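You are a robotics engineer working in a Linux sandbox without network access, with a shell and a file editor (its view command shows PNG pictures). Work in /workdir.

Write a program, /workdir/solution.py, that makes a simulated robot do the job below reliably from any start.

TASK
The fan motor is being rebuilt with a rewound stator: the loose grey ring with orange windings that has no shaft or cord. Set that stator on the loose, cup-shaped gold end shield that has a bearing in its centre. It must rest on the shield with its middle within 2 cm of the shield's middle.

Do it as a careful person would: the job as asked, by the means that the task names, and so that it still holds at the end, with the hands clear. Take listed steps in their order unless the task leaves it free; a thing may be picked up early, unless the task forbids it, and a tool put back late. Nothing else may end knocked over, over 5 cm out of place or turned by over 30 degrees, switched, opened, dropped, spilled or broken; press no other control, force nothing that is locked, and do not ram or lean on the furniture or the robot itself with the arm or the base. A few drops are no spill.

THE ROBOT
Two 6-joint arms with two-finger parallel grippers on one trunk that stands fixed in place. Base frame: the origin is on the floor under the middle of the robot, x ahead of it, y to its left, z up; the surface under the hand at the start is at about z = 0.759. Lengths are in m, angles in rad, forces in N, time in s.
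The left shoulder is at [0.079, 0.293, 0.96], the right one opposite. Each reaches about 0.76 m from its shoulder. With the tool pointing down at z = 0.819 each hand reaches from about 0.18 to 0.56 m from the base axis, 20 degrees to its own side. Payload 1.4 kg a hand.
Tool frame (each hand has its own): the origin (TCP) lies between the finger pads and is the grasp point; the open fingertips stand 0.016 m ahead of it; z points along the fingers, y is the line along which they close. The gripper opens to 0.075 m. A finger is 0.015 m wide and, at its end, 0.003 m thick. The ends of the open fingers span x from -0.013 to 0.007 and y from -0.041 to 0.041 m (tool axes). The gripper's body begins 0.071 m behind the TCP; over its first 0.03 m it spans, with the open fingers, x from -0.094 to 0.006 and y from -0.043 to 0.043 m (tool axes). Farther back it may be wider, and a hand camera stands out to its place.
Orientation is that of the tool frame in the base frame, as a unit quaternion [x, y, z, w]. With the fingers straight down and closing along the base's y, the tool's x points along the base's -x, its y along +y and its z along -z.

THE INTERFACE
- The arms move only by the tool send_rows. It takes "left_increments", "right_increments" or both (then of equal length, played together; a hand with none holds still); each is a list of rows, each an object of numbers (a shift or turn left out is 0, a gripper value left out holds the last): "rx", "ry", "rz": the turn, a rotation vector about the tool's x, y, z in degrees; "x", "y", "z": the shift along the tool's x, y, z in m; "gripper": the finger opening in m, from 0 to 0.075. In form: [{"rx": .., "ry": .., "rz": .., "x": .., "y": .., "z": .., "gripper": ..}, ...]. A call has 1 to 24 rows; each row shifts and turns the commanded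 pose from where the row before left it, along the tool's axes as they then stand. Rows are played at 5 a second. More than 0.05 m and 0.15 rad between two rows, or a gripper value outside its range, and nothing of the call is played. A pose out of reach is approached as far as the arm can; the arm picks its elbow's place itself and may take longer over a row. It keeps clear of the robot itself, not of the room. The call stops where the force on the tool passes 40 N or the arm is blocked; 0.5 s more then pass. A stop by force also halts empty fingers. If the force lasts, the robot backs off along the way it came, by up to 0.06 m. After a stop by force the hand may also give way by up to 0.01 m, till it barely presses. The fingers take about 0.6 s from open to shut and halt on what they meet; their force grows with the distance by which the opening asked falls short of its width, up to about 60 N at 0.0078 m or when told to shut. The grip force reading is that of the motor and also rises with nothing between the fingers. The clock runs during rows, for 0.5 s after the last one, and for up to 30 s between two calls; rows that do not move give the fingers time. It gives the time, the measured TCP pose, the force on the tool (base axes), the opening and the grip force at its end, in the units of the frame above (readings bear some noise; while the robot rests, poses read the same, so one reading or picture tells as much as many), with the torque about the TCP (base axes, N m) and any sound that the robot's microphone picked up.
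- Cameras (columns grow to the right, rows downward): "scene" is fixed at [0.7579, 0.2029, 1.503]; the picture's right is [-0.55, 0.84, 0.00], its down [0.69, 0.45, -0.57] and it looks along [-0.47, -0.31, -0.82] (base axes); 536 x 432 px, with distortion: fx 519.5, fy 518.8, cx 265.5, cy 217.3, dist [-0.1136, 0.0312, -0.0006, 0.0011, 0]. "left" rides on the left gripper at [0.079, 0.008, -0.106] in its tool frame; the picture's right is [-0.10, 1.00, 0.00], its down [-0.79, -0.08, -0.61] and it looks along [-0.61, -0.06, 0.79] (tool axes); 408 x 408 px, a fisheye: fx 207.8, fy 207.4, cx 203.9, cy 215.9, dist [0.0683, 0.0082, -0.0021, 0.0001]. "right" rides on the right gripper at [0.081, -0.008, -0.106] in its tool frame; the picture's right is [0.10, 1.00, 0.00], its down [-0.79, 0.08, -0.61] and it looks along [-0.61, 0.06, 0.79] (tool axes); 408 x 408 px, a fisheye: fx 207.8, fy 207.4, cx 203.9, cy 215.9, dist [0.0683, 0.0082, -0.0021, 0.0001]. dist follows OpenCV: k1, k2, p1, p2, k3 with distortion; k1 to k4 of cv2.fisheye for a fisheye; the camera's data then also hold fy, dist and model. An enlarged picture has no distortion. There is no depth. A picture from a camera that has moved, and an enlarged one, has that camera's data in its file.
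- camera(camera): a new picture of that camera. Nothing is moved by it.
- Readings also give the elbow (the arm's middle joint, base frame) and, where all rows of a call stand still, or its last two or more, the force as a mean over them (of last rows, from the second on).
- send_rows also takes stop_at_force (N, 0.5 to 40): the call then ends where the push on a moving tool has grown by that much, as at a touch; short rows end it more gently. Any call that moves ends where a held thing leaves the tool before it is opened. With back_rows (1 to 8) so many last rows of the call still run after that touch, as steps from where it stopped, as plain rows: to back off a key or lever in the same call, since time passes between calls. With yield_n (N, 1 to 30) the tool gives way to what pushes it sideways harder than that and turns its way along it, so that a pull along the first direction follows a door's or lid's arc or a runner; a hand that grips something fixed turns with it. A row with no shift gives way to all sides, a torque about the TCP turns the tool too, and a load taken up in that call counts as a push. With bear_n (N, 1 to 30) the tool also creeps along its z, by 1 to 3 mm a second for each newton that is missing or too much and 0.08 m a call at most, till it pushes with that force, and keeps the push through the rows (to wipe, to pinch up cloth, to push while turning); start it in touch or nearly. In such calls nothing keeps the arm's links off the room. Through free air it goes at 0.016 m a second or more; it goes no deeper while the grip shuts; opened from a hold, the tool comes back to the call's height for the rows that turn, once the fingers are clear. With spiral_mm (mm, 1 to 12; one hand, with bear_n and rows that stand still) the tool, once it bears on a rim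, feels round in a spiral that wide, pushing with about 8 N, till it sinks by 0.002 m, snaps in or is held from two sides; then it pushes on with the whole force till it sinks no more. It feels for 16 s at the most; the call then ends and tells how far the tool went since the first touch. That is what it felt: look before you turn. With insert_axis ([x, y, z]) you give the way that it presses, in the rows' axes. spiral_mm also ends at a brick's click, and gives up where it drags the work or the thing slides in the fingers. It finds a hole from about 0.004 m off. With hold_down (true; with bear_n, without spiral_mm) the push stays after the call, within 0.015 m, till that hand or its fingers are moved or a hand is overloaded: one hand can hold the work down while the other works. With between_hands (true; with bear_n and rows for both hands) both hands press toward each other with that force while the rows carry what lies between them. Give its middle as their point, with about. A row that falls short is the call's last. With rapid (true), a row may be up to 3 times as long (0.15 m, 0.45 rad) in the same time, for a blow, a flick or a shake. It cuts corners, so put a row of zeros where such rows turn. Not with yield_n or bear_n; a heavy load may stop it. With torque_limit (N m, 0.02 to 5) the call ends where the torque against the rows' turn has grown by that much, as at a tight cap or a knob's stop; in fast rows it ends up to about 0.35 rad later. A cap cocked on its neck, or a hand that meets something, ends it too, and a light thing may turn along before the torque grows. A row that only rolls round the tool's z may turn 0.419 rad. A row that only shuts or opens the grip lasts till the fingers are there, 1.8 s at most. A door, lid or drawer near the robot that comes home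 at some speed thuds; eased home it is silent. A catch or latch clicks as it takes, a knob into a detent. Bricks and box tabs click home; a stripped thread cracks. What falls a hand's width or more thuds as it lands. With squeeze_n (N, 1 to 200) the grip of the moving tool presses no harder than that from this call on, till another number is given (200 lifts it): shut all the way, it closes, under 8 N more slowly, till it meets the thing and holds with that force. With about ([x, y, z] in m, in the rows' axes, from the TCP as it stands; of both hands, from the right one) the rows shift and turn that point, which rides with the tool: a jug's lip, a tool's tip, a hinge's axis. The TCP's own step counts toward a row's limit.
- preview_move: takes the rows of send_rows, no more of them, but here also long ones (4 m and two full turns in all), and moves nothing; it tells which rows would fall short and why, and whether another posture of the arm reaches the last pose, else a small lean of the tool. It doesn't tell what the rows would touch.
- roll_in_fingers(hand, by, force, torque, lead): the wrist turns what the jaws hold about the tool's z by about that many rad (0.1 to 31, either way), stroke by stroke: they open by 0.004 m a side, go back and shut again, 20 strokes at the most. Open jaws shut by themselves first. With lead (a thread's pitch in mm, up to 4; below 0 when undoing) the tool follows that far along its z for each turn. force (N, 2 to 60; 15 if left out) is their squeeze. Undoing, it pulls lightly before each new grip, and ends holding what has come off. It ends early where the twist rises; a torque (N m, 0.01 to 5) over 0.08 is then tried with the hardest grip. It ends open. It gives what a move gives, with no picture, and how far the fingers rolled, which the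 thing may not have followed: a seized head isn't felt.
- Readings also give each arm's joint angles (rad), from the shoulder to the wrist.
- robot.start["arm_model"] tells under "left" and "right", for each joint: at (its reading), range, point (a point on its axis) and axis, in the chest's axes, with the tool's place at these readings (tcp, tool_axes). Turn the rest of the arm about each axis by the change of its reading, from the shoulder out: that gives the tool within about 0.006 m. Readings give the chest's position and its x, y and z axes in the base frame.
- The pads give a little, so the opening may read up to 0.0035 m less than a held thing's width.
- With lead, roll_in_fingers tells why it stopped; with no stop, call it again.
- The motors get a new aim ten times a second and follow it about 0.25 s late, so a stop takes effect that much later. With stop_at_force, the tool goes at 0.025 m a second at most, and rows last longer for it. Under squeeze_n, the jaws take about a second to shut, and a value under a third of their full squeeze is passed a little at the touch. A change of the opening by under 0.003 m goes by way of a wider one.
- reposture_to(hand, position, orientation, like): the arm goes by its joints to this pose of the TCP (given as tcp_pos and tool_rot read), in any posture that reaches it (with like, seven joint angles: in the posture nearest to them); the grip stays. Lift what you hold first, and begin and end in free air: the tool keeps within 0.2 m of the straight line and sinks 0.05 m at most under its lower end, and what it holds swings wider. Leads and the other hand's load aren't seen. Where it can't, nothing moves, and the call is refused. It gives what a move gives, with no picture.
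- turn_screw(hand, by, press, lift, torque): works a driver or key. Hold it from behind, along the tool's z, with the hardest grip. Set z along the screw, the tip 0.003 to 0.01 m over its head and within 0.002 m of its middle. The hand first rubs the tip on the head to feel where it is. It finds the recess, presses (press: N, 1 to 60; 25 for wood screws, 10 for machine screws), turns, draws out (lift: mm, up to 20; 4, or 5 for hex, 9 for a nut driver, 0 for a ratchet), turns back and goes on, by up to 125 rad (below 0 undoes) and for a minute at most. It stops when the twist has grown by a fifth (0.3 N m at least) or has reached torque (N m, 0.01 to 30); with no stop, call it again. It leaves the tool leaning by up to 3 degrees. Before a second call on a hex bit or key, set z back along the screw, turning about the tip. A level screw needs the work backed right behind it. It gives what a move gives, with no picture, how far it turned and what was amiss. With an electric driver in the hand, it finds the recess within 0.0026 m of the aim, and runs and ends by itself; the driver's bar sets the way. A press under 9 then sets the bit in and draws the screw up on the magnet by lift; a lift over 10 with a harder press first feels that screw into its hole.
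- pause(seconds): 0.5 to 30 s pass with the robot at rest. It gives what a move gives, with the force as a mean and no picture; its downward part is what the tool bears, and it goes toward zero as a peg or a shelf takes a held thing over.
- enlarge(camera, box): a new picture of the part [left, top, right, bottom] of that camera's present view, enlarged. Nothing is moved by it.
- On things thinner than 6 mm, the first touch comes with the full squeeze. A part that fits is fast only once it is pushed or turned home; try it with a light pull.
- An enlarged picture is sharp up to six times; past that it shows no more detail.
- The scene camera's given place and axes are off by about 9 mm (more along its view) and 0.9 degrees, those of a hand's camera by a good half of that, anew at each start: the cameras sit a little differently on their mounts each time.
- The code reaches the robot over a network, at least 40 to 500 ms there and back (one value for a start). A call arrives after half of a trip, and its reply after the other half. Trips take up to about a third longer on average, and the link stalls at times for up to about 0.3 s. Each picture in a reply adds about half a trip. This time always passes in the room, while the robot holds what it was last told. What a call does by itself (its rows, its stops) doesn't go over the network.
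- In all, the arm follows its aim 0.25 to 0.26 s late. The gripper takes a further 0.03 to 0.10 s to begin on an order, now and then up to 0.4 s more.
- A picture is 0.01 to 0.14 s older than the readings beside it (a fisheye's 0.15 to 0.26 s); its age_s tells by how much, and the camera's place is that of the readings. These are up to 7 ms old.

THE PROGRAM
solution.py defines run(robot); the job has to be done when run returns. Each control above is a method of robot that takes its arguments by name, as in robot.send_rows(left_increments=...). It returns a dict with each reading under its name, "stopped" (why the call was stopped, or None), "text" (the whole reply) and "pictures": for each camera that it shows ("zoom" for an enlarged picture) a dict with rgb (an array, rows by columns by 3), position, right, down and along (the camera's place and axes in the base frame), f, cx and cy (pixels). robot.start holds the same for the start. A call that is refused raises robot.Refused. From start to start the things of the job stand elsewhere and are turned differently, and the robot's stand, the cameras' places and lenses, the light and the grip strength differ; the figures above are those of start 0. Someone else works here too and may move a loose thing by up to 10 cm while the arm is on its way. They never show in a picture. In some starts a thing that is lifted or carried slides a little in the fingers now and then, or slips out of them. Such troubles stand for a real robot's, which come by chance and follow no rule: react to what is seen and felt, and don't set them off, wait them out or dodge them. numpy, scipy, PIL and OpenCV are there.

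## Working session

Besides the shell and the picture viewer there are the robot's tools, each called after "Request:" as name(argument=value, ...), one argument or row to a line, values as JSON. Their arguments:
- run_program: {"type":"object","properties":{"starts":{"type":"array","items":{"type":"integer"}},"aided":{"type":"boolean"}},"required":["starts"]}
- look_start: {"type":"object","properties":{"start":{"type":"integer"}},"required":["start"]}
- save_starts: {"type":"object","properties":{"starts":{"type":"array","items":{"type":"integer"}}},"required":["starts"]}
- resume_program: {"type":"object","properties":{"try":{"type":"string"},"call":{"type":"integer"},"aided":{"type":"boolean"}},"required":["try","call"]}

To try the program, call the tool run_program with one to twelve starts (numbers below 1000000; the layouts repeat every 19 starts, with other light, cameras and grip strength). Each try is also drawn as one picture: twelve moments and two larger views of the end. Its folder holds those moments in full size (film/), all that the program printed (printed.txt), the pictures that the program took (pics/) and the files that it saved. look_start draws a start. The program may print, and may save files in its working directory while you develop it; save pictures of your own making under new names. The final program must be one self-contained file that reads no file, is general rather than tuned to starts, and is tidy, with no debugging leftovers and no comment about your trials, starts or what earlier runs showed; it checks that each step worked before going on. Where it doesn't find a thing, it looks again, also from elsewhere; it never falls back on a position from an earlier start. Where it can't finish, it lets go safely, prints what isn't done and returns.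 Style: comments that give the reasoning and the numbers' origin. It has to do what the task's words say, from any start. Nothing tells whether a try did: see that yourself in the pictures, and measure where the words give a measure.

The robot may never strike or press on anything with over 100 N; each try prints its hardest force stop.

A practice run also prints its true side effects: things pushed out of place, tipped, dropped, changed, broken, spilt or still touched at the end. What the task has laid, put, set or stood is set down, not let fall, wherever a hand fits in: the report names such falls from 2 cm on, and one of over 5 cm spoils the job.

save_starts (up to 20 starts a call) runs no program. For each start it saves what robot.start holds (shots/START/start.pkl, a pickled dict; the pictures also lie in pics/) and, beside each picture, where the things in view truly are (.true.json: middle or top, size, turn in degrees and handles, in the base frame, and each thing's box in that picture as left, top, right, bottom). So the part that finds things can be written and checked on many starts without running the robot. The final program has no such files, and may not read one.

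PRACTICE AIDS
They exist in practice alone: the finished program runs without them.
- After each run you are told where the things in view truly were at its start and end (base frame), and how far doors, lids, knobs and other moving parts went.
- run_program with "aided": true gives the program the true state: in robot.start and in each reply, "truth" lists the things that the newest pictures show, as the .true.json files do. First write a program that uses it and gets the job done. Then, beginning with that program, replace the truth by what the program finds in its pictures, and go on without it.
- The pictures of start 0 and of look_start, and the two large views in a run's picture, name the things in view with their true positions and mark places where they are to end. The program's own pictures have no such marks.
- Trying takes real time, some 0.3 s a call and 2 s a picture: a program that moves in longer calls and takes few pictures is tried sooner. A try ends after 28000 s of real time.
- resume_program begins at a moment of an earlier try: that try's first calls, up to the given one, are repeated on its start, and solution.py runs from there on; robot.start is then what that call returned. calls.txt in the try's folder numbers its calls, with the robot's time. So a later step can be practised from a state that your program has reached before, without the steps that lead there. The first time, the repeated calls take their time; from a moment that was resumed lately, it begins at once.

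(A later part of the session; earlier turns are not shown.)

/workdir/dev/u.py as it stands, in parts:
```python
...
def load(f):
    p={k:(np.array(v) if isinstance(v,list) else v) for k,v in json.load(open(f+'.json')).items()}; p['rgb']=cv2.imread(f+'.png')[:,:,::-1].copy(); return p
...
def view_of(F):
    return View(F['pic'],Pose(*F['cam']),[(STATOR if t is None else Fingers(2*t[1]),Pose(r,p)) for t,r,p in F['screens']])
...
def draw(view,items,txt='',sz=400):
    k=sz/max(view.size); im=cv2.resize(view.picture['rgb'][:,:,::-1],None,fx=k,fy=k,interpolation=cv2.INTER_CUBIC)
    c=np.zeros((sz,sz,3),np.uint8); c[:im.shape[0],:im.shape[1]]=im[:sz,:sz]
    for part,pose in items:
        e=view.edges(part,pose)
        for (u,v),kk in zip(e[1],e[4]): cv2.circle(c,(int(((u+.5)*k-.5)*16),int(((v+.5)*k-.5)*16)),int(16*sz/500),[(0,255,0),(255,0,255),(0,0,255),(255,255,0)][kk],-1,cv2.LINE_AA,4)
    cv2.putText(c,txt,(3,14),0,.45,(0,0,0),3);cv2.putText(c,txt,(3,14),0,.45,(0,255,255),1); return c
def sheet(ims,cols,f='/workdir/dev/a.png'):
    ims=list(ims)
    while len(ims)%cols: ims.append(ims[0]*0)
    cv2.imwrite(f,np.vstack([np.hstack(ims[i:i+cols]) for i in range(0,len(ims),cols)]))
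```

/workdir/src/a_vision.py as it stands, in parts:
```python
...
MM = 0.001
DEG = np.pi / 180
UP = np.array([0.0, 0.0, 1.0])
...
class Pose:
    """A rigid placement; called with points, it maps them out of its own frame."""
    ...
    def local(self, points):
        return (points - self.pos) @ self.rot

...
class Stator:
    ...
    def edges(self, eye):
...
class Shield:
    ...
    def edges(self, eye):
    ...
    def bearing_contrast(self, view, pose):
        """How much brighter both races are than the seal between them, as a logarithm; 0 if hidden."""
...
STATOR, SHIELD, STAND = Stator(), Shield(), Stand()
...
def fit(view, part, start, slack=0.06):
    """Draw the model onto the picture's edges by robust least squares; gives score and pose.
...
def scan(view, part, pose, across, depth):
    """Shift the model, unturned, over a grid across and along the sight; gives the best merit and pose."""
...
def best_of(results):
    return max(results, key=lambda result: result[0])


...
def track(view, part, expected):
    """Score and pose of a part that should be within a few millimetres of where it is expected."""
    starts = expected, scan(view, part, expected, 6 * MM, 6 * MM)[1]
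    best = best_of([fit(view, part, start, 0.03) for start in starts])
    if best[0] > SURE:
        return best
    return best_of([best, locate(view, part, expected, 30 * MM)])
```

```bash
cd /workdir && cat src/c_job.py && cat src/z_dev.py
```

```text
# ---------------------------------------------------------------- The job

# Where the middle of the upper winding is pinched, in the tool frame. This centres it on the pads
# and leaves the fingertips 1 to 3 mm over the stack at any lean that is used.
PINCH = np.array([0, 0, 10.7]) * MM
HELD = (54 * MM, 68 * MM)  # Openings that mean the winding: 64 mm wide, less the give of the pads.
# A lean of 20 degrees keeps the gripper's body from overhanging the stator, and lets the camera look
# under it. More lean reaches farther, until at 48 degrees the camera comes down to the height of
# the parts; less lean keeps the hand off the robot's own stand.
LEANS = np.array([20, 24, 28, 32, 36, 40, 44, 48, 10, 0, -10]) * DEG
CAMERA_MIN_X = 0.135  # From farther back, the stand's front edge (x = 0.16) is in the camera's way.
# Elbow angles that leave 4 cm and 1 cm of reach to spare. The straighter, the worse the arm aims.
EASY, STRETCHED = 1.0, 0.65
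CARRY = 38 * MM  # Height of the stator's foot: 14 mm more than the shield, yet no great fall.
BESIDE = 0.10  # At this distance the parts' corners are 1 cm apart, and the shield can be seen whole.
TILT = 9 * DEG  # For the entry; the winding's 1 mm of play in the cup allows 15 degrees.
SEATED = (STATOR.STACK - STATOR.REST) / MM  # The foot over the cup's mouth with the stack on the flange, in mm.
ASKEW = 8 * DEG  # A part that seems tilted by more truly is: the hand's readings err by 6 at most.
ROUNDS = 8


class OutOfSight(Setback):
    """The shield is not where it was last seen; it can be sought again without letting go."""


class Job:
    def __init__(self, robot):
        self.arms = [Arm(robot, "right"), Arm(robot, "left")]
        self.scene = Camera(robot, "scene")
        self.arm = None  # The working arm, with its lean and the heading of its tool.
        self.lean = self.yaw = 0.0
        self.stator = self.shield = None  # Their poses as last seen.
        self.grasp = None  # The stator's pose in the tool frame while it is held.
        self.bench = self.source = None  # The bench's height as the arm reads it; where the stator stood.

    # ------------------------------------------------------------ Searching

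    def search(self, part, cameras):
        """The part's pose from whichever of these cameras shows it, or None."""
        middle = np.array([0.4, 0.0, BENCH_Z + part.REST])  # 0.7 m round this covers both arms' reach.
        likely = [(strength, camera, point) for camera in cameras
                  for strength, point in spot(camera.whole(), part, middle, 0.7, 4)
                  if min(level_distance(point, arm.base) for arm in self.arms) < 0.74]
        for _, camera, point in sorted(likely, key=lambda entry: -entry[0])[:5]:
            view = camera.zoom(point, 80 * MM)
            if view:
                score, pose = locate(view, part, Pose(np.eye(3), point), 30 * MM)
                # The old motor's like parts lie on their sides, so they fail this.
                if score > TRUSTED and angle_between(pose.axis, UP) < 35 * DEG:
                    return pose
        return None

    def cameras(self):
        return [self.scene] + [arm.camera for arm in self.arms if not arm.folded]

    def find(self, part):
        """Search with empty hands: as they stand, with them out of the way, then looking about."""
        pose = self.search(part, self.cameras())
        if pose:
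            return pose
        for arm in self.arms:
            arm.fold()
        pose = self.search(part, [self.scene])
        if pose:
            return pose
        for arm in self.arms:
            for yaw in (0, -50, 50):  # A hand's starting place is known to be free; it turns there.
                arm.move(Pose(tool_axes(yaw * DEG, 10 * DEG), arm.start.pos), 0.15)
                pose = self.search(part, [arm.camera])
                if pose:
                    return pose
            arm.fold()
        raise Setback(f"the {part.name} is nowhere to be seen")

    # ------------------------------------------------------------ Choosing a posture

    @staticmethod
    def approaches(arm, point, leans, elbow):
        """The headings, each with its tool poses, at which the arm reaches a stator at this point."""
        found = []
        for aside in (0, -15, 15, -30, 30, -45, 45):
            yaw = np.arctan2(*(point - arm.base)[1::-1]) + aside * DEG
            poses = [Pose(tool_axes(yaw, lean), point + h * MM * UP) for h in (75, 20) for lean in leans]
            if all(pose(arm.camera.mount.pos)[0] > CAMERA_MIN_X for pose in poses):
                if not all(arm.reaches(pose, elbow) for pose in poses):
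                    break  # Turning farther aside would only shorten the reach.
                found.append((yaw, poses))
        return found

    @staticmethod
    def first_clear(arm, approaches):
        return next((yaw for yaw, poses in approaches if arm.clears(poses)), None)

    def choose_posture(self):
        """The arm and the lean that serve both parts, or failing that, the stator alone.

        The tool keeps its lean while it holds the stator, less TILT at the entry.
        """
        stator, shield = self.stator.pos, self.shield.pos
        arms = sorted(self.arms, key=lambda arm: max(level_distance(p, arm.base) for p in (stator, shield)))
        for both, elbow, lean, arm in product((True, False), (EASY, STRETCHED), LEANS, arms):
            places = [self.approaches(arm, stator, [lean], elbow)]
            if both and places[0]:
                places.append(self.approaches(arm, shield, [lean, lean - TILT], elbow))
            if all(places):
                self.arms[arm is self.arms[0]].fold()
                yaws = [self.first_clear(arm, place) for place in places]
                if None not in yaws:
                    self.arm, self.lean, self.yaw = arm, lean, yaws[0]
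                    return
        raise Setback("the stator is out of reach")

    def head_for(self, point, leans):
        """Choose the working arm's heading for a place where the stator is to go."""
        place = np.r_[point[:2], self.bench + STATOR.REST]
        yaw = self.first_clear(self.arm, self.approaches(self.arm, place, leans, STRETCHED - 0.1))
        if yaw is None:
            raise Setback(f"the {self.arm.hand} arm does not reach on with this grip")
        self.yaw = yaw

    # ------------------------------------------------------------ Picking up

    def on_bench(self, stator):
        """Whether the stator stands upright and free of the shield; each is 72 mm across."""
        return level_distance(stator.pos, self.shield.pos) > 65 * MM and angle_between(stator.axis, UP) < ASKEW

    def pinch_pose(self):
        rot = swing(UP, self.stator.axis) @ tool_axes(self.yaw, self.lean)
        return Pose(rot, self.stator(STATOR.COIL_Z * UP) - rot @ PINCH)

    def see_stator(self, half, measure=track):
        """Measure the standing stator with the hand's camera; False if it is not where it was."""
        view = self.arm.camera.zoom(self.stator.pos, half)
        score, pose = measure(view, STATOR, self.stator) if view else (0.0, None)
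        if score < TRUSTED:
            return False
        self.stator = self.arm.level(pose) if self.on_bench(pose) else pose
        return True

    def hover(self):
        """Bring the open hand 10 cm over the stator, following it if it has been moved."""
        for _ in range(4):
            self.choose_posture()
            over = self.stator.pos
            self.arm.move(self.pinch_pose().raised(0.10), 0.15)
            self.arm.calibrate()
            if not self.see_stator(85 * MM, partial(locate, radius=40 * MM)):
                self.stator = self.find(STATOR)
            elif level_distance(self.stator.pos, over) < 30 * MM and self.arm.calibrated:
                return
        raise Setback("the hand's camera does not make out the stator and the fingers")

    def pick_up(self):
        self.hover()
        arm = self.arm
        # The open fingers clear the winding by 5 mm a side: line up 3 cm over it, then go down.
        for height, tolerance in ((30 * MM, [4, 2.5, 6]), (0.0, [3, 3.5, 2])):
            for _ in range(5):
                arm.move(self.pinch_pose().raised(height), 0.05, within=2 * MM)
                if not self.see_stator(62 * MM):
                    raise Setback("the stator is no longer under the hand")
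                miss = (arm.tool.pos - self.pinch_pose().raised(height).pos) @ turn(UP * self.yaw)
                if (abs(miss) < np.array(tolerance) * MM).all():
                    break
                if not height and abs(miss[1]) > 6 * MM:
                    raise Setback("the stator is not between the fingers")
            else:
                raise Setback("the hand does not settle at the stator")
        self.grasp = arm.tool.inverse() * self.stator
        if self.on_bench(self.stator) or self.source is None:
            self.source = self.foot
            self.bench = self.source[2]
        arm.grip(0.0)
        self.see_held()
        self.lift(self.bench + CARRY)
        self.see_held()

    # ------------------------------------------------------------ Carrying

    @property
    def foot(self):
        return (self.arm.tool * self.grasp)(STATOR.FOOT)

    def feel_held(self):
        if not HELD[0] < self.arm.opening < HELD[1]:
            raise Setback("the stator is not in the fingers")

    def see_held(self, point=None, half=65 * MM):
        """Measure the stator in the fingers, where it may have slid; gives the view."""
        self.feel_held()
        arm = self.arm
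        view = arm.camera.zoom((arm.tool * self.grasp).pos if point is None else point, half)
        score, pose = track(view, STATOR, arm.tool * self.grasp)
        self.feel_held()
        if score < TRUSTED:
            raise Setback("the stator cannot be made out in the fingers")
        self.grasp = arm.tool.inverse() * pose
        # The pads cover some 12 mm of the winding; half of that off, a fresh grip is safer.
        slid = np.linalg.norm(self.grasp(STATOR.COIL_Z * UP) - PINCH)
        if slid > 7 * MM or angle_between(self.grasp.axis, tool_axes(0, self.lean)[2]) > 15 * DEG:
            raise Setback("the stator has slid in the fingers")
        view.screens.append((STATOR, pose))
        return view

    def bring(self, foot, speed, tilt=0.0, **options):
        """Move the held stator's foot to a point, level or with its far side tilted down."""
        rot = tool_axes(self.yaw, self.lean)
        rot = swing(rot @ self.grasp.axis, UP * np.cos(tilt) + heading(self.yaw) * np.sin(tilt)) @ rot
        self.arm.move(Pose(rot, foot - rot @ self.grasp(STATOR.FOOT)), speed, **options)

    def lift(self, height):
        """Raise the foot straight up to a height, unless it is there already."""
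        if self.foot[2] < height - 2 * MM:
            self.arm.move(self.arm.tool.raised(height - self.foot[2]), 0.04, within=4 * MM, load=1.0)

    def carry_to(self, point, height):
        self.head_for(point, [self.lean])
        self.bring(np.r_[point[:2], self.bench + height], 0.1, within=6 * MM)

    def carry(self):
        """Take the stator to beside the shield, until the hand's camera has measured that."""
        misses = 0
        for _ in range(10):
            way = (self.shield.pos - self.foot) * [1, 1, 0]
            # Where the held stator hides the shield, it shows from nearer by and higher up.
            short = BESIDE if misses < 2 else 0.0
            left = np.linalg.norm(way) - short
            if left > 15 * MM:
                leg = left / np.ceil(left / 0.15)  # Short legs, so that a slip is noticed near its place.
                self.carry_to(self.foot + unit(way) * leg, CARRY if short else CARRY + 10 * MM)
            self.see_held()
            if level_distance(self.foot, self.shield.pos) > short + 25 * MM:
                continue
            view = self.arm.camera.zoom(self.shield.pos, 80 * MM)
            if view:
                view.screens.append((STATOR, self.arm.tool * self.grasp))
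                score, pose = locate(view, SHIELD, self.shield, 40 * MM)
                if score > TRUSTED and angle_between(pose.axis, UP) < ASKEW:
                    self.shield = self.arm.level(pose)
                    self.bench = self.shield.pos[2] - SHIELD.REST
                    return
            pose = self.search(SHIELD, self.cameras())
            misses += not pose or level_distance(pose.pos, self.shield.pos) < 40 * MM
            self.shield = pose or self.shield
            if misses > 2:
                break
        raise Setback("the hand's camera does not make out the end shield")

    # ------------------------------------------------------------ Setting down

    def see_both(self):
        """The foot's place from the middle of the cup's mouth, in mm: ahead, to the left, up.

        As the stator sinks it hides the shield. Below 8 mm the near flange still tells left from
        right, but no longer the distance; below -4 mm it is left to the arm's readings.
        """
        view = self.see_held(self.shield.pos + 15 * MM * UP, 70 * MM)
        axes, height = turn(UP * self.yaw), self.foot[2] - self.shield.pos[2]
        if height > -4 * MM:
            score, pose = track(view, SHIELD, self.shield)
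            seen = score > TRUSTED and angle_between(pose.axis, UP) < ASKEW
            if height > 8 * MM and not seen:
                raise OutOfSight("the end shield is not under the stator")
            if height > 8 * MM:
                self.shield = self.arm.level(pose)
            elif seen:
                self.shield.pos += axes[:, 1] * (axes[:, 1] @ (pose.pos - self.shield.pos))
        return (self.foot - self.shield.pos) @ axes / MM

    def step_to(self, offset, speed=0.015, tilt=TILT):
        """Bring the foot to an offset like those of see_both, and see where it has got to."""
        self.bring(self.shield.pos + turn(UP * self.yaw) @ offset * MM, speed, tilt)
        return self.see_both()

    def enter(self):
        """One try at letting the lower winding into the cup; whether the stack then lies on the flange.

        It has 1 mm of play, less than the arm can aim. Tilted, and 5 mm short, its far side dips
        into the mouth with room to spare; pushed ahead from there, the round wall centres it,
        provided that it is less than 2 mm off to the side. The arm ends each step some 4 mm too
        high or low, so a step that does not sink far enough is followed up by a further one.
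        """
        self.lift(self.shield.pos[2] + 18 * MM)  # The tilt takes the far side 5 mm below the foot.
        x, y, z = self.step_to([-5, 0, 18], 0.05)
        for _ in range(5):
            if abs(y) > 1.5 or abs(x + 5) > 5:
                x, y, z = self.step_to([np.clip(x, -7, -3), 0, max(z, 12)])
        x, y, z = self.step_to([-5, 0, -2], 0.02)
        for _ in range(3):
            if z > 2 or abs(y) > 1.8:
                x, y, z = self.step_to([min(x, -4), 0, z - 4 * (z > 2)])
        if z > 3 or abs(y) > 2.5:
            return False
        x, y, z = self.step_to([4, -0.5 * y, z - 7], 0.012)
        if z > -6:  # With its near side on the rim, the foot gets no lower than -4.
            x, y, z = self.step_to([x + 1, y, z - 5])
        if z > -5:
            return False
        self.shield.pos[:2] = self.foot[:2]  # The push has taken the shield along.
        z = self.step_to([0, 0, SEATED - 4], tilt=0.0)[2]
        if abs(z - SEATED) > 2:
            z = self.step_to([0, 0, z - 6], tilt=0.0)[2]
        return abs(z - SEATED) < 4

    def set_on_shield(self):
        self.carry()
        for _ in range(6):
            try:
                self.head_for(self.shield.pos, [self.lean, self.lean - TILT])
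                if self.enter():
                    return self.release()
            except OutOfSight:
                self.lift(self.bench + CARRY)
                self.carry()
        raise Setback("the winding does not go into the cup")

    def leave_shield(self):
        """Take the held stator from over the shield, back along the way that it came."""
        if level_distance(self.foot, self.shield.pos) < BESIDE - 10 * MM:
            self.lift(self.bench + CARRY)
            self.carry_to(self.shield.pos + BESIDE * unit((self.source - self.shield.pos) * [1, 1, 0]), CARRY)
        self.bring(self.foot, 0.03)

    def set_down(self):
        """Lower the stator by steps until the tool stays well behind: then something bears it."""
        arm, top = self.arm, self.arm.tool.pos[2]
        for depth in np.arange(6, 120, 6) * MM:
            arm.move(arm.tool.raised(-6 * MM), 0.03)
            if arm.tool.pos[2] - (top - depth) > 14 * MM or arm.opening < HELD[0] / 2:
                return

    def release(self):
        """Open the hand without a jerk and lift it straight off the winding."""
        arm = self.arm
        if self.grasp:
            self.stator, self.grasp = arm.tool * self.grasp, None
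        arm.relax()
        arm.grip(Arm.OPEN)
        if arm.tool.pos[2] < self.stator.pos[2] + 0.1:
            arm.move(arm.tool.raised(30 * MM), 0.03)
            arm.move(arm.tool.raised(60 * MM), 0.08)

    # ------------------------------------------------------------ The whole

    def check(self):
        """With the hand clear, measure that the stator lies in the shield; gives how far off centre."""
        view = self.arm.camera.zoom(self.stator.pos, 75 * MM)
        score, stator = track(view, STATOR, self.stator) if view else (0.0, None)
        if score < TRUSTED:
            raise Setback("the stator is not where it was let go")
        # It now covers the shield. Seated, its middle is 7 mm over the mouth; on the rim, 23 mm.
        x, y, z = self.shield.local(stator.pos)
        if np.hypot(x, y) > 10 * MM or z > 15 * MM or angle_between(stator.axis, UP) > ASKEW:
            raise Setback("the stator does not lie flat in the end shield")
        return np.hypot(x, y)

    def attempt(self):
        self.stator = self.find(STATOR)
        # A shield that the stator lies on is hidden; it is measured again once that is lifted.
        if not self.shield or self.on_bench(self.stator):
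            self.shield = self.find(SHIELD)
        self.pick_up()
        self.set_on_shield()
        return self.check()

    def recover(self):
        """Leave the hand empty, open and clear, letting nothing fall."""
        if self.arm and not self.arm.folded:
            if self.grasp and self.arm.opening > HELD[0] / 2:
                with suppress(Setback):  # Failing that, it is set down where it is.
                    self.leave_shield()
                self.set_down()
            self.release()


def run(robot):
    job, trouble = Job(robot), None
    for round_ in range(ROUNDS + 1):
        try:
            if trouble:
                job.recover()
            if round_ < ROUNDS:
                print(f"Done: the stator rests in the end shield, {job.attempt() / MM:.0f} mm off its middle.")
                return
        except (Setback, robot.Refused) as setback:
            trouble = setback
            print(f"Setback: {trouble}.")
    print(f"Not done: the stator is not seated on the end shield, as {trouble}.")


# ---- development logging (not part of the final program)
import pickle, time
np.set_printoptions(precision=1, suppress=True, linewidth=200)
_T, _FITS, _R = {}, [], []
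def _note(r):
    for t in (r.get('truth') or []): _T[t['name']] = t
    if 'clock' in r: _T['clock'] = r['clock']
    return r
class _Robot:
    def __init__(s, robot): s._r = robot; s.start = _note(robot.start); s.Refused = robot.Refused
    def __getattr__(s, k): return lambda **kw: _note(getattr(s._r, k)(**kw))
def _tr():
    if 'rewound stator' not in _T or 'front end shield' not in _T: return ''
    a, b = _T['rewound stator'], _T['front end shield']
    return 'T %s %s %s' % (np.array(a['centre']) * 1e3, a['tilt'], np.array(b['centre'][:2]) * 1e3)
_depth = [0]
def _wrapfit(f, tag):
    def g(view, part, guess, *a, **k):
        t = time.process_time(); _depth[0] += 1; s, p = f(view, part, guess, *a, **k); _depth[0] -= 1
        if not _depth[0]:
            _FITS.append(dict(tag=tag, part=part.name, pic=view.picture, cam=(view.camera.rot, view.camera.pos), screens=[(getattr(s_, 'tip', None), q.rot, q.pos) for s_, q in view.screens],
                              guess=(guess.rot, guess.pos), score=s, pose=(p.rot, p.pos), truth={k: _T.get(k) for k in ('rewound stator', 'front end shield')}))
            print('   #%d %s %s %.2f at %s moved %s tilt %.0f cpu %.1f t %.0f %s' % (len(_FITS) - 1, tag, part.name[-6:], s, p.pos * 1e3, (p.pos - guess.pos) * 1e3, angle_between(p.axis, UP) / DEG, time.process_time() - t, _T['clock'], _tr()))
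        return s, p
    return g
locate, track = _wrapfit(locate, 'locate'), _wrapfit(track, 'track')
Job.see_stator.__defaults__ = (track,)
def _wrap(cls, name, after):
    f = getattr(cls, name)
    def g(self, *a, **k):
        r = f(self, *a, **k); print(name, after(self, r, *a)); return r
    setattr(cls, name, g)
_wrap(Job, 'choose_posture', lambda j, r: '%s lean %.0f yaw %.0f' % (j.arm.hand, j.lean / DEG, j.yaw / DEG))
_wrap(Job, 'step_to', lambda j, r, o, *a: '%s -> %s F %s elbow %.2f' % (np.array(o, float), r, j.arm.reading[j.arm.hand + '_wrist_force'], j.arm.joints[2]))
_wrap(Job, 'see_held', lambda j, r, *a: 'off %s turned %.1f opening %.1f' % ((j.grasp(STATOR.COIL_Z * UP) - PINCH) * 1e3, angle_between(j.grasp.axis, tool_axes(0, j.lean)[2]) / DEG, j.arm.opening * 1e3))
_wrap(Job, 'set_down', lambda j, r: j.foot * 1e3)
_wrap(Arm, 'calibrate', lambda a, r: '%s score %.2f' % (a.camera.mount.pos * 1e3, _T['fit']))
_wrap(Job, 'enter', lambda j, r: r)
_wrap(Job, 'head_for', lambda j, r, *a: '%.0f' % (j.yaw / DEG))
_fit = fit
def fit(*a, **k):
    r = _fit(*a, **k); _T['fit'] = r[0]; return r
_run = run
def run(robot):
    import io, contextlib
    out = io.StringIO()
    try:
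        with contextlib.redirect_stdout(out): _run(_Robot(robot))
    finally:
        open('log.txt', 'w').write(out.getvalue()); pickle.dump(_FITS, open('fits.pkl', 'wb'))
        print('\n'.join(l for l in out.getvalue().splitlines() if l.startswith(('Done', 'Not', 'Setback', 'enter', 'choose'))))
```

View /workdir/start0/pics/000_scene.png

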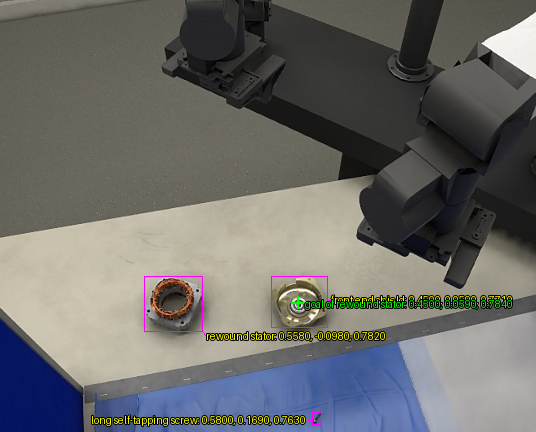

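```bash
cd /workdir && ls dev | tr '\n' ' '; cat dev/u.py dev/show.py dev/e31.py dev/e38.py; cat runs/016_start41/log.txt | cut -c1-220
```

```text
a.png a2.py arm.py b.png base0.py e1.py e2.py e3.py e30.py e31.py e32.py e33.py e34.py e35.py e36.py e37.py e38.py e4.py e5.py e6.py fits.pkl kin.py m1.py mkset.py ortho.py pics.py res.pkl set.pkl sheet.py sheet2.py show.py t1.py t10.py t11.py t2.py t3.py t4.py t5.py t6.py t7.py t8.py t9.py u.py util.py vis.py import sys,pickle,json,glob,time; import numpy as np,cv2
np.set_printoptions(precision=1,suppress=True,linewidth=200)
exec(''.join(open('/workdir/src/'+f).read() for f in ('a_vision.py','b_robot.py','c_job.py')))
def load(f):
    p={k:(np.array(v) if isinstance(v,list) else v) for k,v in json.load(open(f+'.json')).items()}; p['rgb']=cv2.imread(f+'.png')[:,:,::-1].copy(); return p
def plain(p): return View(p,Pose(Rotation.from_matrix(np.array([p[k] for k in('right','down','along')]).T).as_matrix(),p['position']))
def view_of(F):
    return View(F['pic'],Pose(*F['cam']),[(STATOR if t is None else Fingers(2*t[1]),Pose(r,p)) for t,r,p in F['screens']])
def part_of(F): return STATOR if F['part']=='stator' else SHIELD
def draw(view,items,txt='',sz=400):
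    k=sz/max(view.size); im=cv2.resize(view.picture['rgb'][:,:,::-1],None,fx=k,fy=k,interpolation=cv2.INTER_CUBIC)
    c=np.zeros((sz,sz,3),np.uint8); c[:im.shape[0],:im.shape[1]]=im[:sz,:sz]
    for part,pose in items:
        e=view.edges(part,pose)
        for (u,v),kk in zip(e[1],e[4]): cv2.circle(c,(int(((u+.5)*k-.5)*16),int(((v+.5)*k-.5)*16)),int(16*sz/500),[(0,255,0),(255,0,255),(0,0,255),(255,255,0)][kk],-1,cv2.LINE_AA,4)
    cv2.putText(c,txt,(3,14),0,.45,(0,0,0),3);cv2.putText(c,txt,(3,14),0,.45,(0,255,255),1); return c
def sheet(ims,cols,f='/workdir/dev/a.png'):
    ims=list(ims)
    while len(ims)%cols: ims.append(ims[0]*0)
    cv2.imwrite(f,np.vstack([np.hstack(ims[i:i+cols]) for i in range(0,len(ims),cols)]))
from u import *
# show.py size cols run:idx,idx ...
sz=int(sys.argv[1]); ims=[]
for a in sys.argv[3:]:
    r,ids=a.split(':'); F=pickle.load(open('/workdir/runs/%s/fits.pkl'%r,'rb'))
    ims+=[draw(view_of(F[int(i)]),[(part_of(F[int(i)]),Pose(*F[int(i)]['pose']))],'%s #%s %.2f'%(r[9:],i,F[int(i)]['score']),sz) for i in ids.split(',')]
sheet(ims,int(sys.argv[2]))
from u import *
class R:
    def __init__(s,st): s.start=st
    def preview_move(s,**k): return {'text':''}
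def things(s):
    return sum([ (lambda j: j if isinstance(j,list) else j.get('things',j))(json.load(open(f))) for f in glob.glob(f'../shots/{s}/pics/*.true.json')],[])
Arm.fold=lambda s:None
for s in range(19):
    j=Job(R(pickle.load(open(f'../shots/{s}/start.pkl','rb')))); T={t['name']:t for t in things(s)}
    j.stator=Pose(np.eye(3),T['rewound stator']['centre']); j.shield=Pose(np.eye(3),np.array(T['front end shield']['centre'])+[0,0,.012])
    t=time.time(); j.choose_posture(); print(s,j.arm.hand,round(j.lean/DEG),round(j.yaw/DEG),'%.1fs'%(time.time()-t))
import u; from u import *
from multiprocessing import Pool
cv2.setNumThreads(1)
S=pickle.load(open('set.pkl','rb'))
def work(i):
    F=S[i]; v=view_of(F); part=part_of(F); g=Pose(*F['guess']); t=time.time()
    s,p=locate(v,part,g,.03) if F['tag']=='locate' else track(v,part,g)
    T=F['truth']['rewound stator' if part is STATOR else 'front end shield']; c=np.array(T['centre'])+(0 if part is STATOR else .012)*UP
    w=max([score_of(v,part,Pose(*q)) for q in F['wrong']]+[0])
    return dict(id=F['id'],part=F['part'],tag=F['tag'],s=s,pose=(p.rot,p.pos),there=level_distance(g.pos,c)<.06,d=(p.pos-c)*1e3,tilt=angle_between(p.axis,UP)/DEG,T=T['tilt'],w=w,t=time.time()-t,b=SHIELD.bearing_contrast(v,p) if part is SHIELD else 0)
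with Pool() as P: R=P.map(work,range(len(S)),1)
pickle.dump(R,open('res.pkl','wb'))
for n in ('stator','end shield'):
    r=[x for x in R if x['part']==n and x['there']]; print(n,len(r),np.percentile([x['s'] for x in r],[0,2,5,10,25,50,100])*100,'wrong',np.percentile([x['w'] for x in r],[50,90,99,100])*100)
    for x in r:
        if x['s']<.55 or abs(x['tilt']-x['T'])>6.5 or abs(x['d']).max()>25 or (n!='stator' and x['tag']=='locate' and x['b']<.4): print('  ',x['id'][9:],x['tag'],'%.2f'%x['s'],x['d'],'tilt %.0f/%d'%(x['tilt'],x['T']),'b %.2f'%x['b'])
    print('  absent',[(x['id'][9:],round(x['s'],2),round(x['tilt']),round(float(x['b']),2)) for x in R if x['part']==n and not x['there']])
print(sorted(round(float(x['b']),2) for x in R if x['part']!='stator' and x['there'] and x['tag']=='locate'))
   #0 locate stator 0.60 at [ 540.9 -196.8  773.4] moved [-0.1 -4.8 -8.6] tilt 0 cpu 0.5 t 0 T [ 533. -201.  782.] 0 [369. 151.]
   #1 locate shield 0.65 at [379.4 157.2 781.6] moved [-2.6 -1.8 -1.4] tilt 1 cpu 0.3 t 0 T [ 533. -201.  782.] 0 [369. 151.]
choose_posture right lean 40 yaw 12
calibrate [  85.2  -13.  -108.2] score 0.75
   #2 locate stator 0.57 at [ 533.4 -197.6  780. ] moved [-7.5 -0.8  6.6] tilt 1 cpu 0.6 t 18 T [ 533. -201.  782.] 0 [369. 151.]
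   #3 track stator 0.64 at [ 534.3 -198.5  779.8] moved [-0.1 -0.2 -0.3] tilt 0 cpu 0.2 t 25 T [ 533. -201.  782.] 0 [369. 151.]
   #4 track stator 0.65 at [ 534.2 -198.5  779.9] moved [-0.   0.1  0.2] tilt 0 cpu 0.1 t 30 T [ 533. -201.  782.] 0 [369. 151.]
   #5 track stator 0.65 at [ 533.7 -196.8  780. ] moved [-0.4  1.7 -0. ] tilt 0 cpu 0.1 t 34 T [ 532. -200.  782.] 0 [369. 151.]
see_held off [ 0.7 -0.  -0.7] turned 0.2 opening 63.0
   #6 track stator 0.63 at [ 534.8 -197.1  820.5] moved [ 0. -0.  0.] tilt 0 cpu 0.1 t 40 T [ 532. -199.  821.] 0 [369. 151.]
see_held off [ 0.7 -0.  -0.7] turned 0.1 opening 63.0
head_for 29
   #7 track stator 0.67 at [475.6 -67.7 818.6] moved [-0.   0.  -0.1] tilt 0 cpu 0.1 t 46 T [474. -71. 819.] 0 [369. 151.]
see_held off [ 0.8 -0.  -0.7] turned 0.2 opening 63.0
head_for 46
   #8 track stator 0.66 at [420.7  68.2 821.3] moved [ 0. -0.  0.] tilt 0 cpu 0.1 t 51 T [420.  64. 819.] 0 [369. 151.]
see_held off [ 0.8 -0.  -0.7] turned 0.2 opening 63.0
   #9 locate shield 0.71 at [372.4 156.2 786.6] moved [-7.  -1.1  5. ] tilt 1 cpu 0.4 t 53 T [420.  64. 819.] 0 [369. 151.]
head_for 56
   #10 track stator 0.62 at [372.6 155.5 834.2] moved [-0.  0. -0.] tilt 8 cpu 0.2 t 62 T [373. 152. 830.] 9 [369. 151.]
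see_held off [ 0.8 -0.  -0.7] turned 0.2 opening 63.0
   #11 track shield 0.70 at [368.2 153.9 787.8] moved [-4.3 -1.6  2.2] tilt 0 cpu 0.1 t 62 T [373. 152. 830.] 9 [369. 151.]
step_to [-5.  0. 18.] -> [ 0.4 -2.7 23.7] F [-3.1, -4.9, -4.0] elbow 1.20
   #12 track stator 0.63 at [368.  152.4 829. ] moved [ 0.  0. -0.] tilt 9 cpu 0.1 t 66 T [369. 149. 824.] 10 [369. 151.]
see_held off [ 0.8 -0.  -0.6] turned 0.3 opening 63.0
   #13 track shield 0.65 at [368.4 153.8 788.3] moved [ 0.5 -0.1  0.5] tilt 0 cpu 0.1 t 66 T [369. 149. 824.] 10 [369. 151.]
step_to [-3.   0.  23.7] -> [-5.1 -0.6 18. ] F [3.4, 3.7, -3.4] elbow 1.22
   #14 track stator 0.64 at [368.8 154.6 816.1] moved [-0. -0. -0.] tilt 9 cpu 0.2 t 72 T [369. 151. 812.] 8 [369. 151.]
see_held off [ 0.8 -0.  -0.6] turned 0.3 opening 63.0
   #15 track shield 0.60 at [368.  153.9 787.7] moved [-0.1  0.2 -0.6] tilt 0 cpu 0.1 t 72 T [369. 151. 812.] 8 [369. 151.]
step_to [-5.  0. -2.] -> [-2.3 -0.4  5.1] F [-0.1, 0.0, -1.5] elbow 1.27
   #16 track stator 0.62 at [366.8 153.9 810.5] moved [-0.  0.  0.] tilt 9 cpu 0.1 t 75 T [367. 151. 807.] 8 [369. 151.]
see_held off [ 0.8 -0.  -0.6] turned 0.2 opening 63.0
   #17 track shield 0.54 at [367.8 153.8 787.6] moved [-0.1 -0.  -0.7] tilt 0 cpu 0.1 t 75 T [367. 151. 807.] 8 [369. 151.]
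step_to [-4.   0.   1.1] -> [-4.   1.  -0.5] F [-0.6, -1.7, -1.9] elbow 1.29
   #18 track stator 0.61 at [371.5 156.9 802.6] moved [-0. -0. -0.] tilt 10 cpu 0.1 t 80 T [370. 155. 799.] 9 [369. 152.]
see_held off [ 0.8 -0.  -0.6] turned 0.2 opening 63.0
step_to [ 4.  -0.5 -7.5] -> [ 0.7 -1.2 -8.4] F [-4.8, -5.4, -2.9] elbow 1.23
   #19 track stator 0.57 at [374.1 161.2 795.2] moved [0.2 0.2 0. ] tilt 2 cpu 0.1 t 83 T [373. 158. 791.] 2 [373. 158.]
see_held off [ 0.7 -0.  -0.6] turned 0.6 opening 63.0
step_to [  0.   0. -20.] -> [  9.6   0.3 -16. ] F [4.0, 5.5, -2.2] elbow 1.55
enter True
   #20 track stator 0.53 at [372.9 160.5 793.6] moved [-1.2 -0.7 -1.6] tilt 0 cpu 0.1 t 94 T [373. 158. 790.] 0 [373. 159.]
Done: the stator rests in the end shield, 8 mm off its middle.
```

```bash
cd /workdir/dev && for s in 19 40 41 43 44 48 50; do grep -c '#' ../runs/016_start$s/log.txt; done; python3 - <<'E'
from u import *
ims=[]
for s in (19,40,41,43,44,48,50):
    F=pickle.load(open(f'../runs/016_start{s}/fits.pkl','rb'))
    for f in F[-2:]:
        ims.append(draw(view_of(f),[],'%d %.2f'%(s,f['score']),330))
sheet(ims[:12],4)
E
python3 - <<'E'
import glob,json
zs=set()
for f in glob.glob('/workdir/shots/*/pics/*scene.true.json'):
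    j=json.load(open(f)); j=j if isinstance(j,list) else j.get('things',j)
    for t in j:
        if t['name'] in('rewound stator','front end shield'): zs.add((t['name'],t['centre'][2]))
print(zs)
E
```

```text
19
58
21
19
18
16
92
{('front end shield', 0.771), ('rewound stator', 0.782)}
```

View /workdir/dev/a.png

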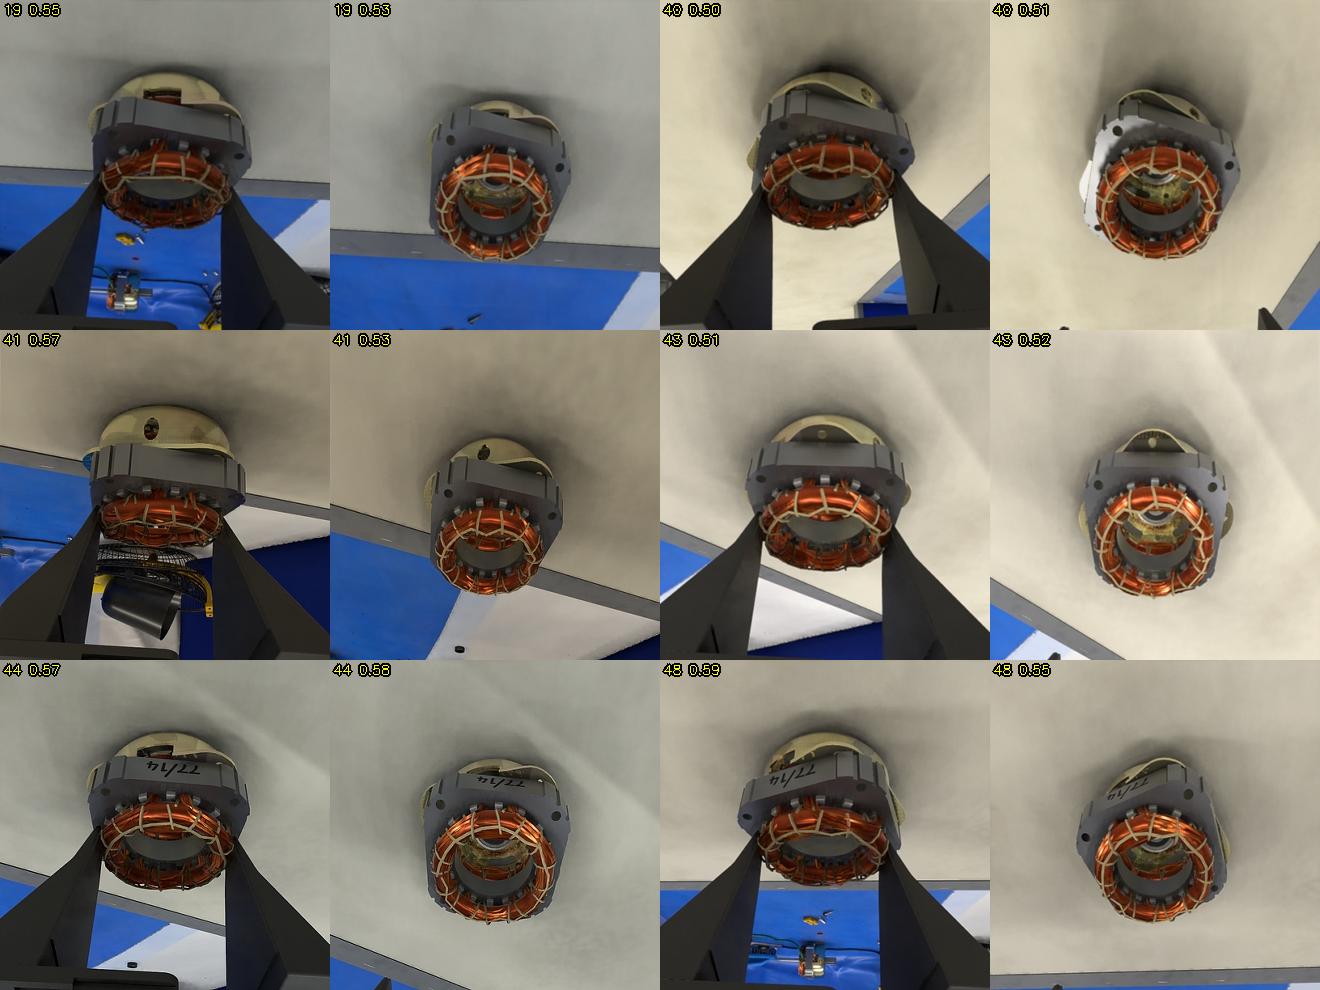

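```bash
cd /workdir/dev && cat > e39.py <<'E'
from u import *
ims=[]
def follow(view, part, expected, slack):
    starts = expected, scan(view, part, expected, 6 * MM, 6 * MM)[1]
    return best_of([fit(view, part, start, slack) for start in starts])
for s in (19,40,41,43,44,48,50):
    F=pickle.load(open(f'../runs/016_start{s}/fits.pkl','rb'))
    sh=[f for f in F if f['part']!='stator' and f['score']>.55][-1]
    for f in F[-3:]:
        v=view_of(f); sc,st=track(v,STATOR,Pose(*f['pose'])); v.screens.append((STATOR,st))
        rot=sh['pose'][0]
        ft=st(-7*MM*UP) 
        sc2,p=follow(v,SHIELD,Pose(rot,ft),0.03)
        print(s,'stator %.2f shield %.2f'%(sc,sc2),len(v.edges(SHIELD,p)[0]),p.local(st.pos)*1e3,(p-Pose(rot,ft))[3:]/DEG,'b %.2f'%SHIELD.bearing_contrast(v,p), f['truth']['front end shield'].get('turn'), sh['truth']['front end shield'].get('turn'))
        if f is F[-1] or f is F[-2]: ims.append(draw(v,[(SHIELD,p)],'%d %.2f'%(s,sc2),330))
sheet(ims[:12],4)
E
OMP_NUM_THREADS=1 python3 e39.py
```

```text
19 stator 0.76 shield 0.68 117 [ 4.  -0.4 13.6] [ 1.1 -0.4 -0.6] b 0.00 None None
19 stator 0.68 shield 0.64 77 [ 1.8 -0.8  6.7] [ 0.2 -0.2 -1. ] b 0.00 None None
19 stator 0.67 shield 0.75 57 [-0.7 -0.3  6.5] [-0.6 -0.1 -1. ] b 0.00 None None
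40 stator 0.68 shield 0.27 91 [-6.7  0.9 10.1] [-0.1 -0.2 -0.5] b 0.00 None None
40 stator 0.60 shield 0.75 84 [-1.5 -1.4  6.5] [-0.9 -0.4  0.4] b 0.00 None None
40 stator 0.63 shield 0.81 73 [-1.2 -1.4  5.9] [-0.1 -0.1  0.1] b 0.00 None None
41 stator 0.73 shield 0.65 147 [ 3.6 -1.  14.9] [ 0.5 -0.1 -0.7] b 0.00 None None
41 stator 0.63 shield 0.70 88 [ 0.8 -0.3  8.4] [-0.2  0.9 -0.6] b 0.00 None None
41 stator 0.66 shield 0.74 63 [ 0.6 -0.3  5.8] [ 0.   0.1 -1.5] b 0.00 None None
43 stator 0.63 shield 0.78 78 [1.3 1.1 6.1] [ 0.5 -0.7 -2. ] b 0.00 None None
43 stator 0.63 shield 0.78 77 [1.3 1.1 6.2] [ 0.4 -0.6 -1.9] b 0.00 None None
43 stator 0.65 shield 0.79 80 [1.2 1.2 5.7] [ 0.3 -0.2 -2.1] b 0.00 None None
44 stator 0.66 shield 0.60 32 [-5.1 -2.5  8.9] [-0.1 -0.2  0. ] b 0.00 None None
44 stator 0.66 shield 0.75 63 [ 2.1 -1.   5.7] [ 0.3 -1.2  0. ] b 0.00 None None
44 stator 0.67 shield 0.71 71 [ 1.4 -0.3  6.5] [-0.1 -0.7  0.3] b 0.00 None None
48 stator 0.68 shield 0.37 55 [1.9 1.6 4.2] [-0.4  0.3 -0.2] b 0.00 None None
48 stator 0.68 shield 0.69 83 [ 0.6 -0.9  7.6] [ 0.9 -1.  -1.7] b 0.00 None None
48 stator 0.64 shield 0.65 60 [-0.4 -0.1  7.1] [-0.6 -0.6 -0.7] b 0.00 None None
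50 stator 0.67 shield 0.65 155 [-0.4 -4.1 14.2] [ 0.3 -0.2 -0.9] b 0.00 None None
50 stator 0.59 shield 0.66 95 [-0.8 -2.   7.6] [-0.5  1.  -1. ] b 0.00 None None
50 stator 0.61 shield 0.65 71 [-0.4 -2.   5.5] [ 0.2  1.3 -1.8] b 0.00 None None
```

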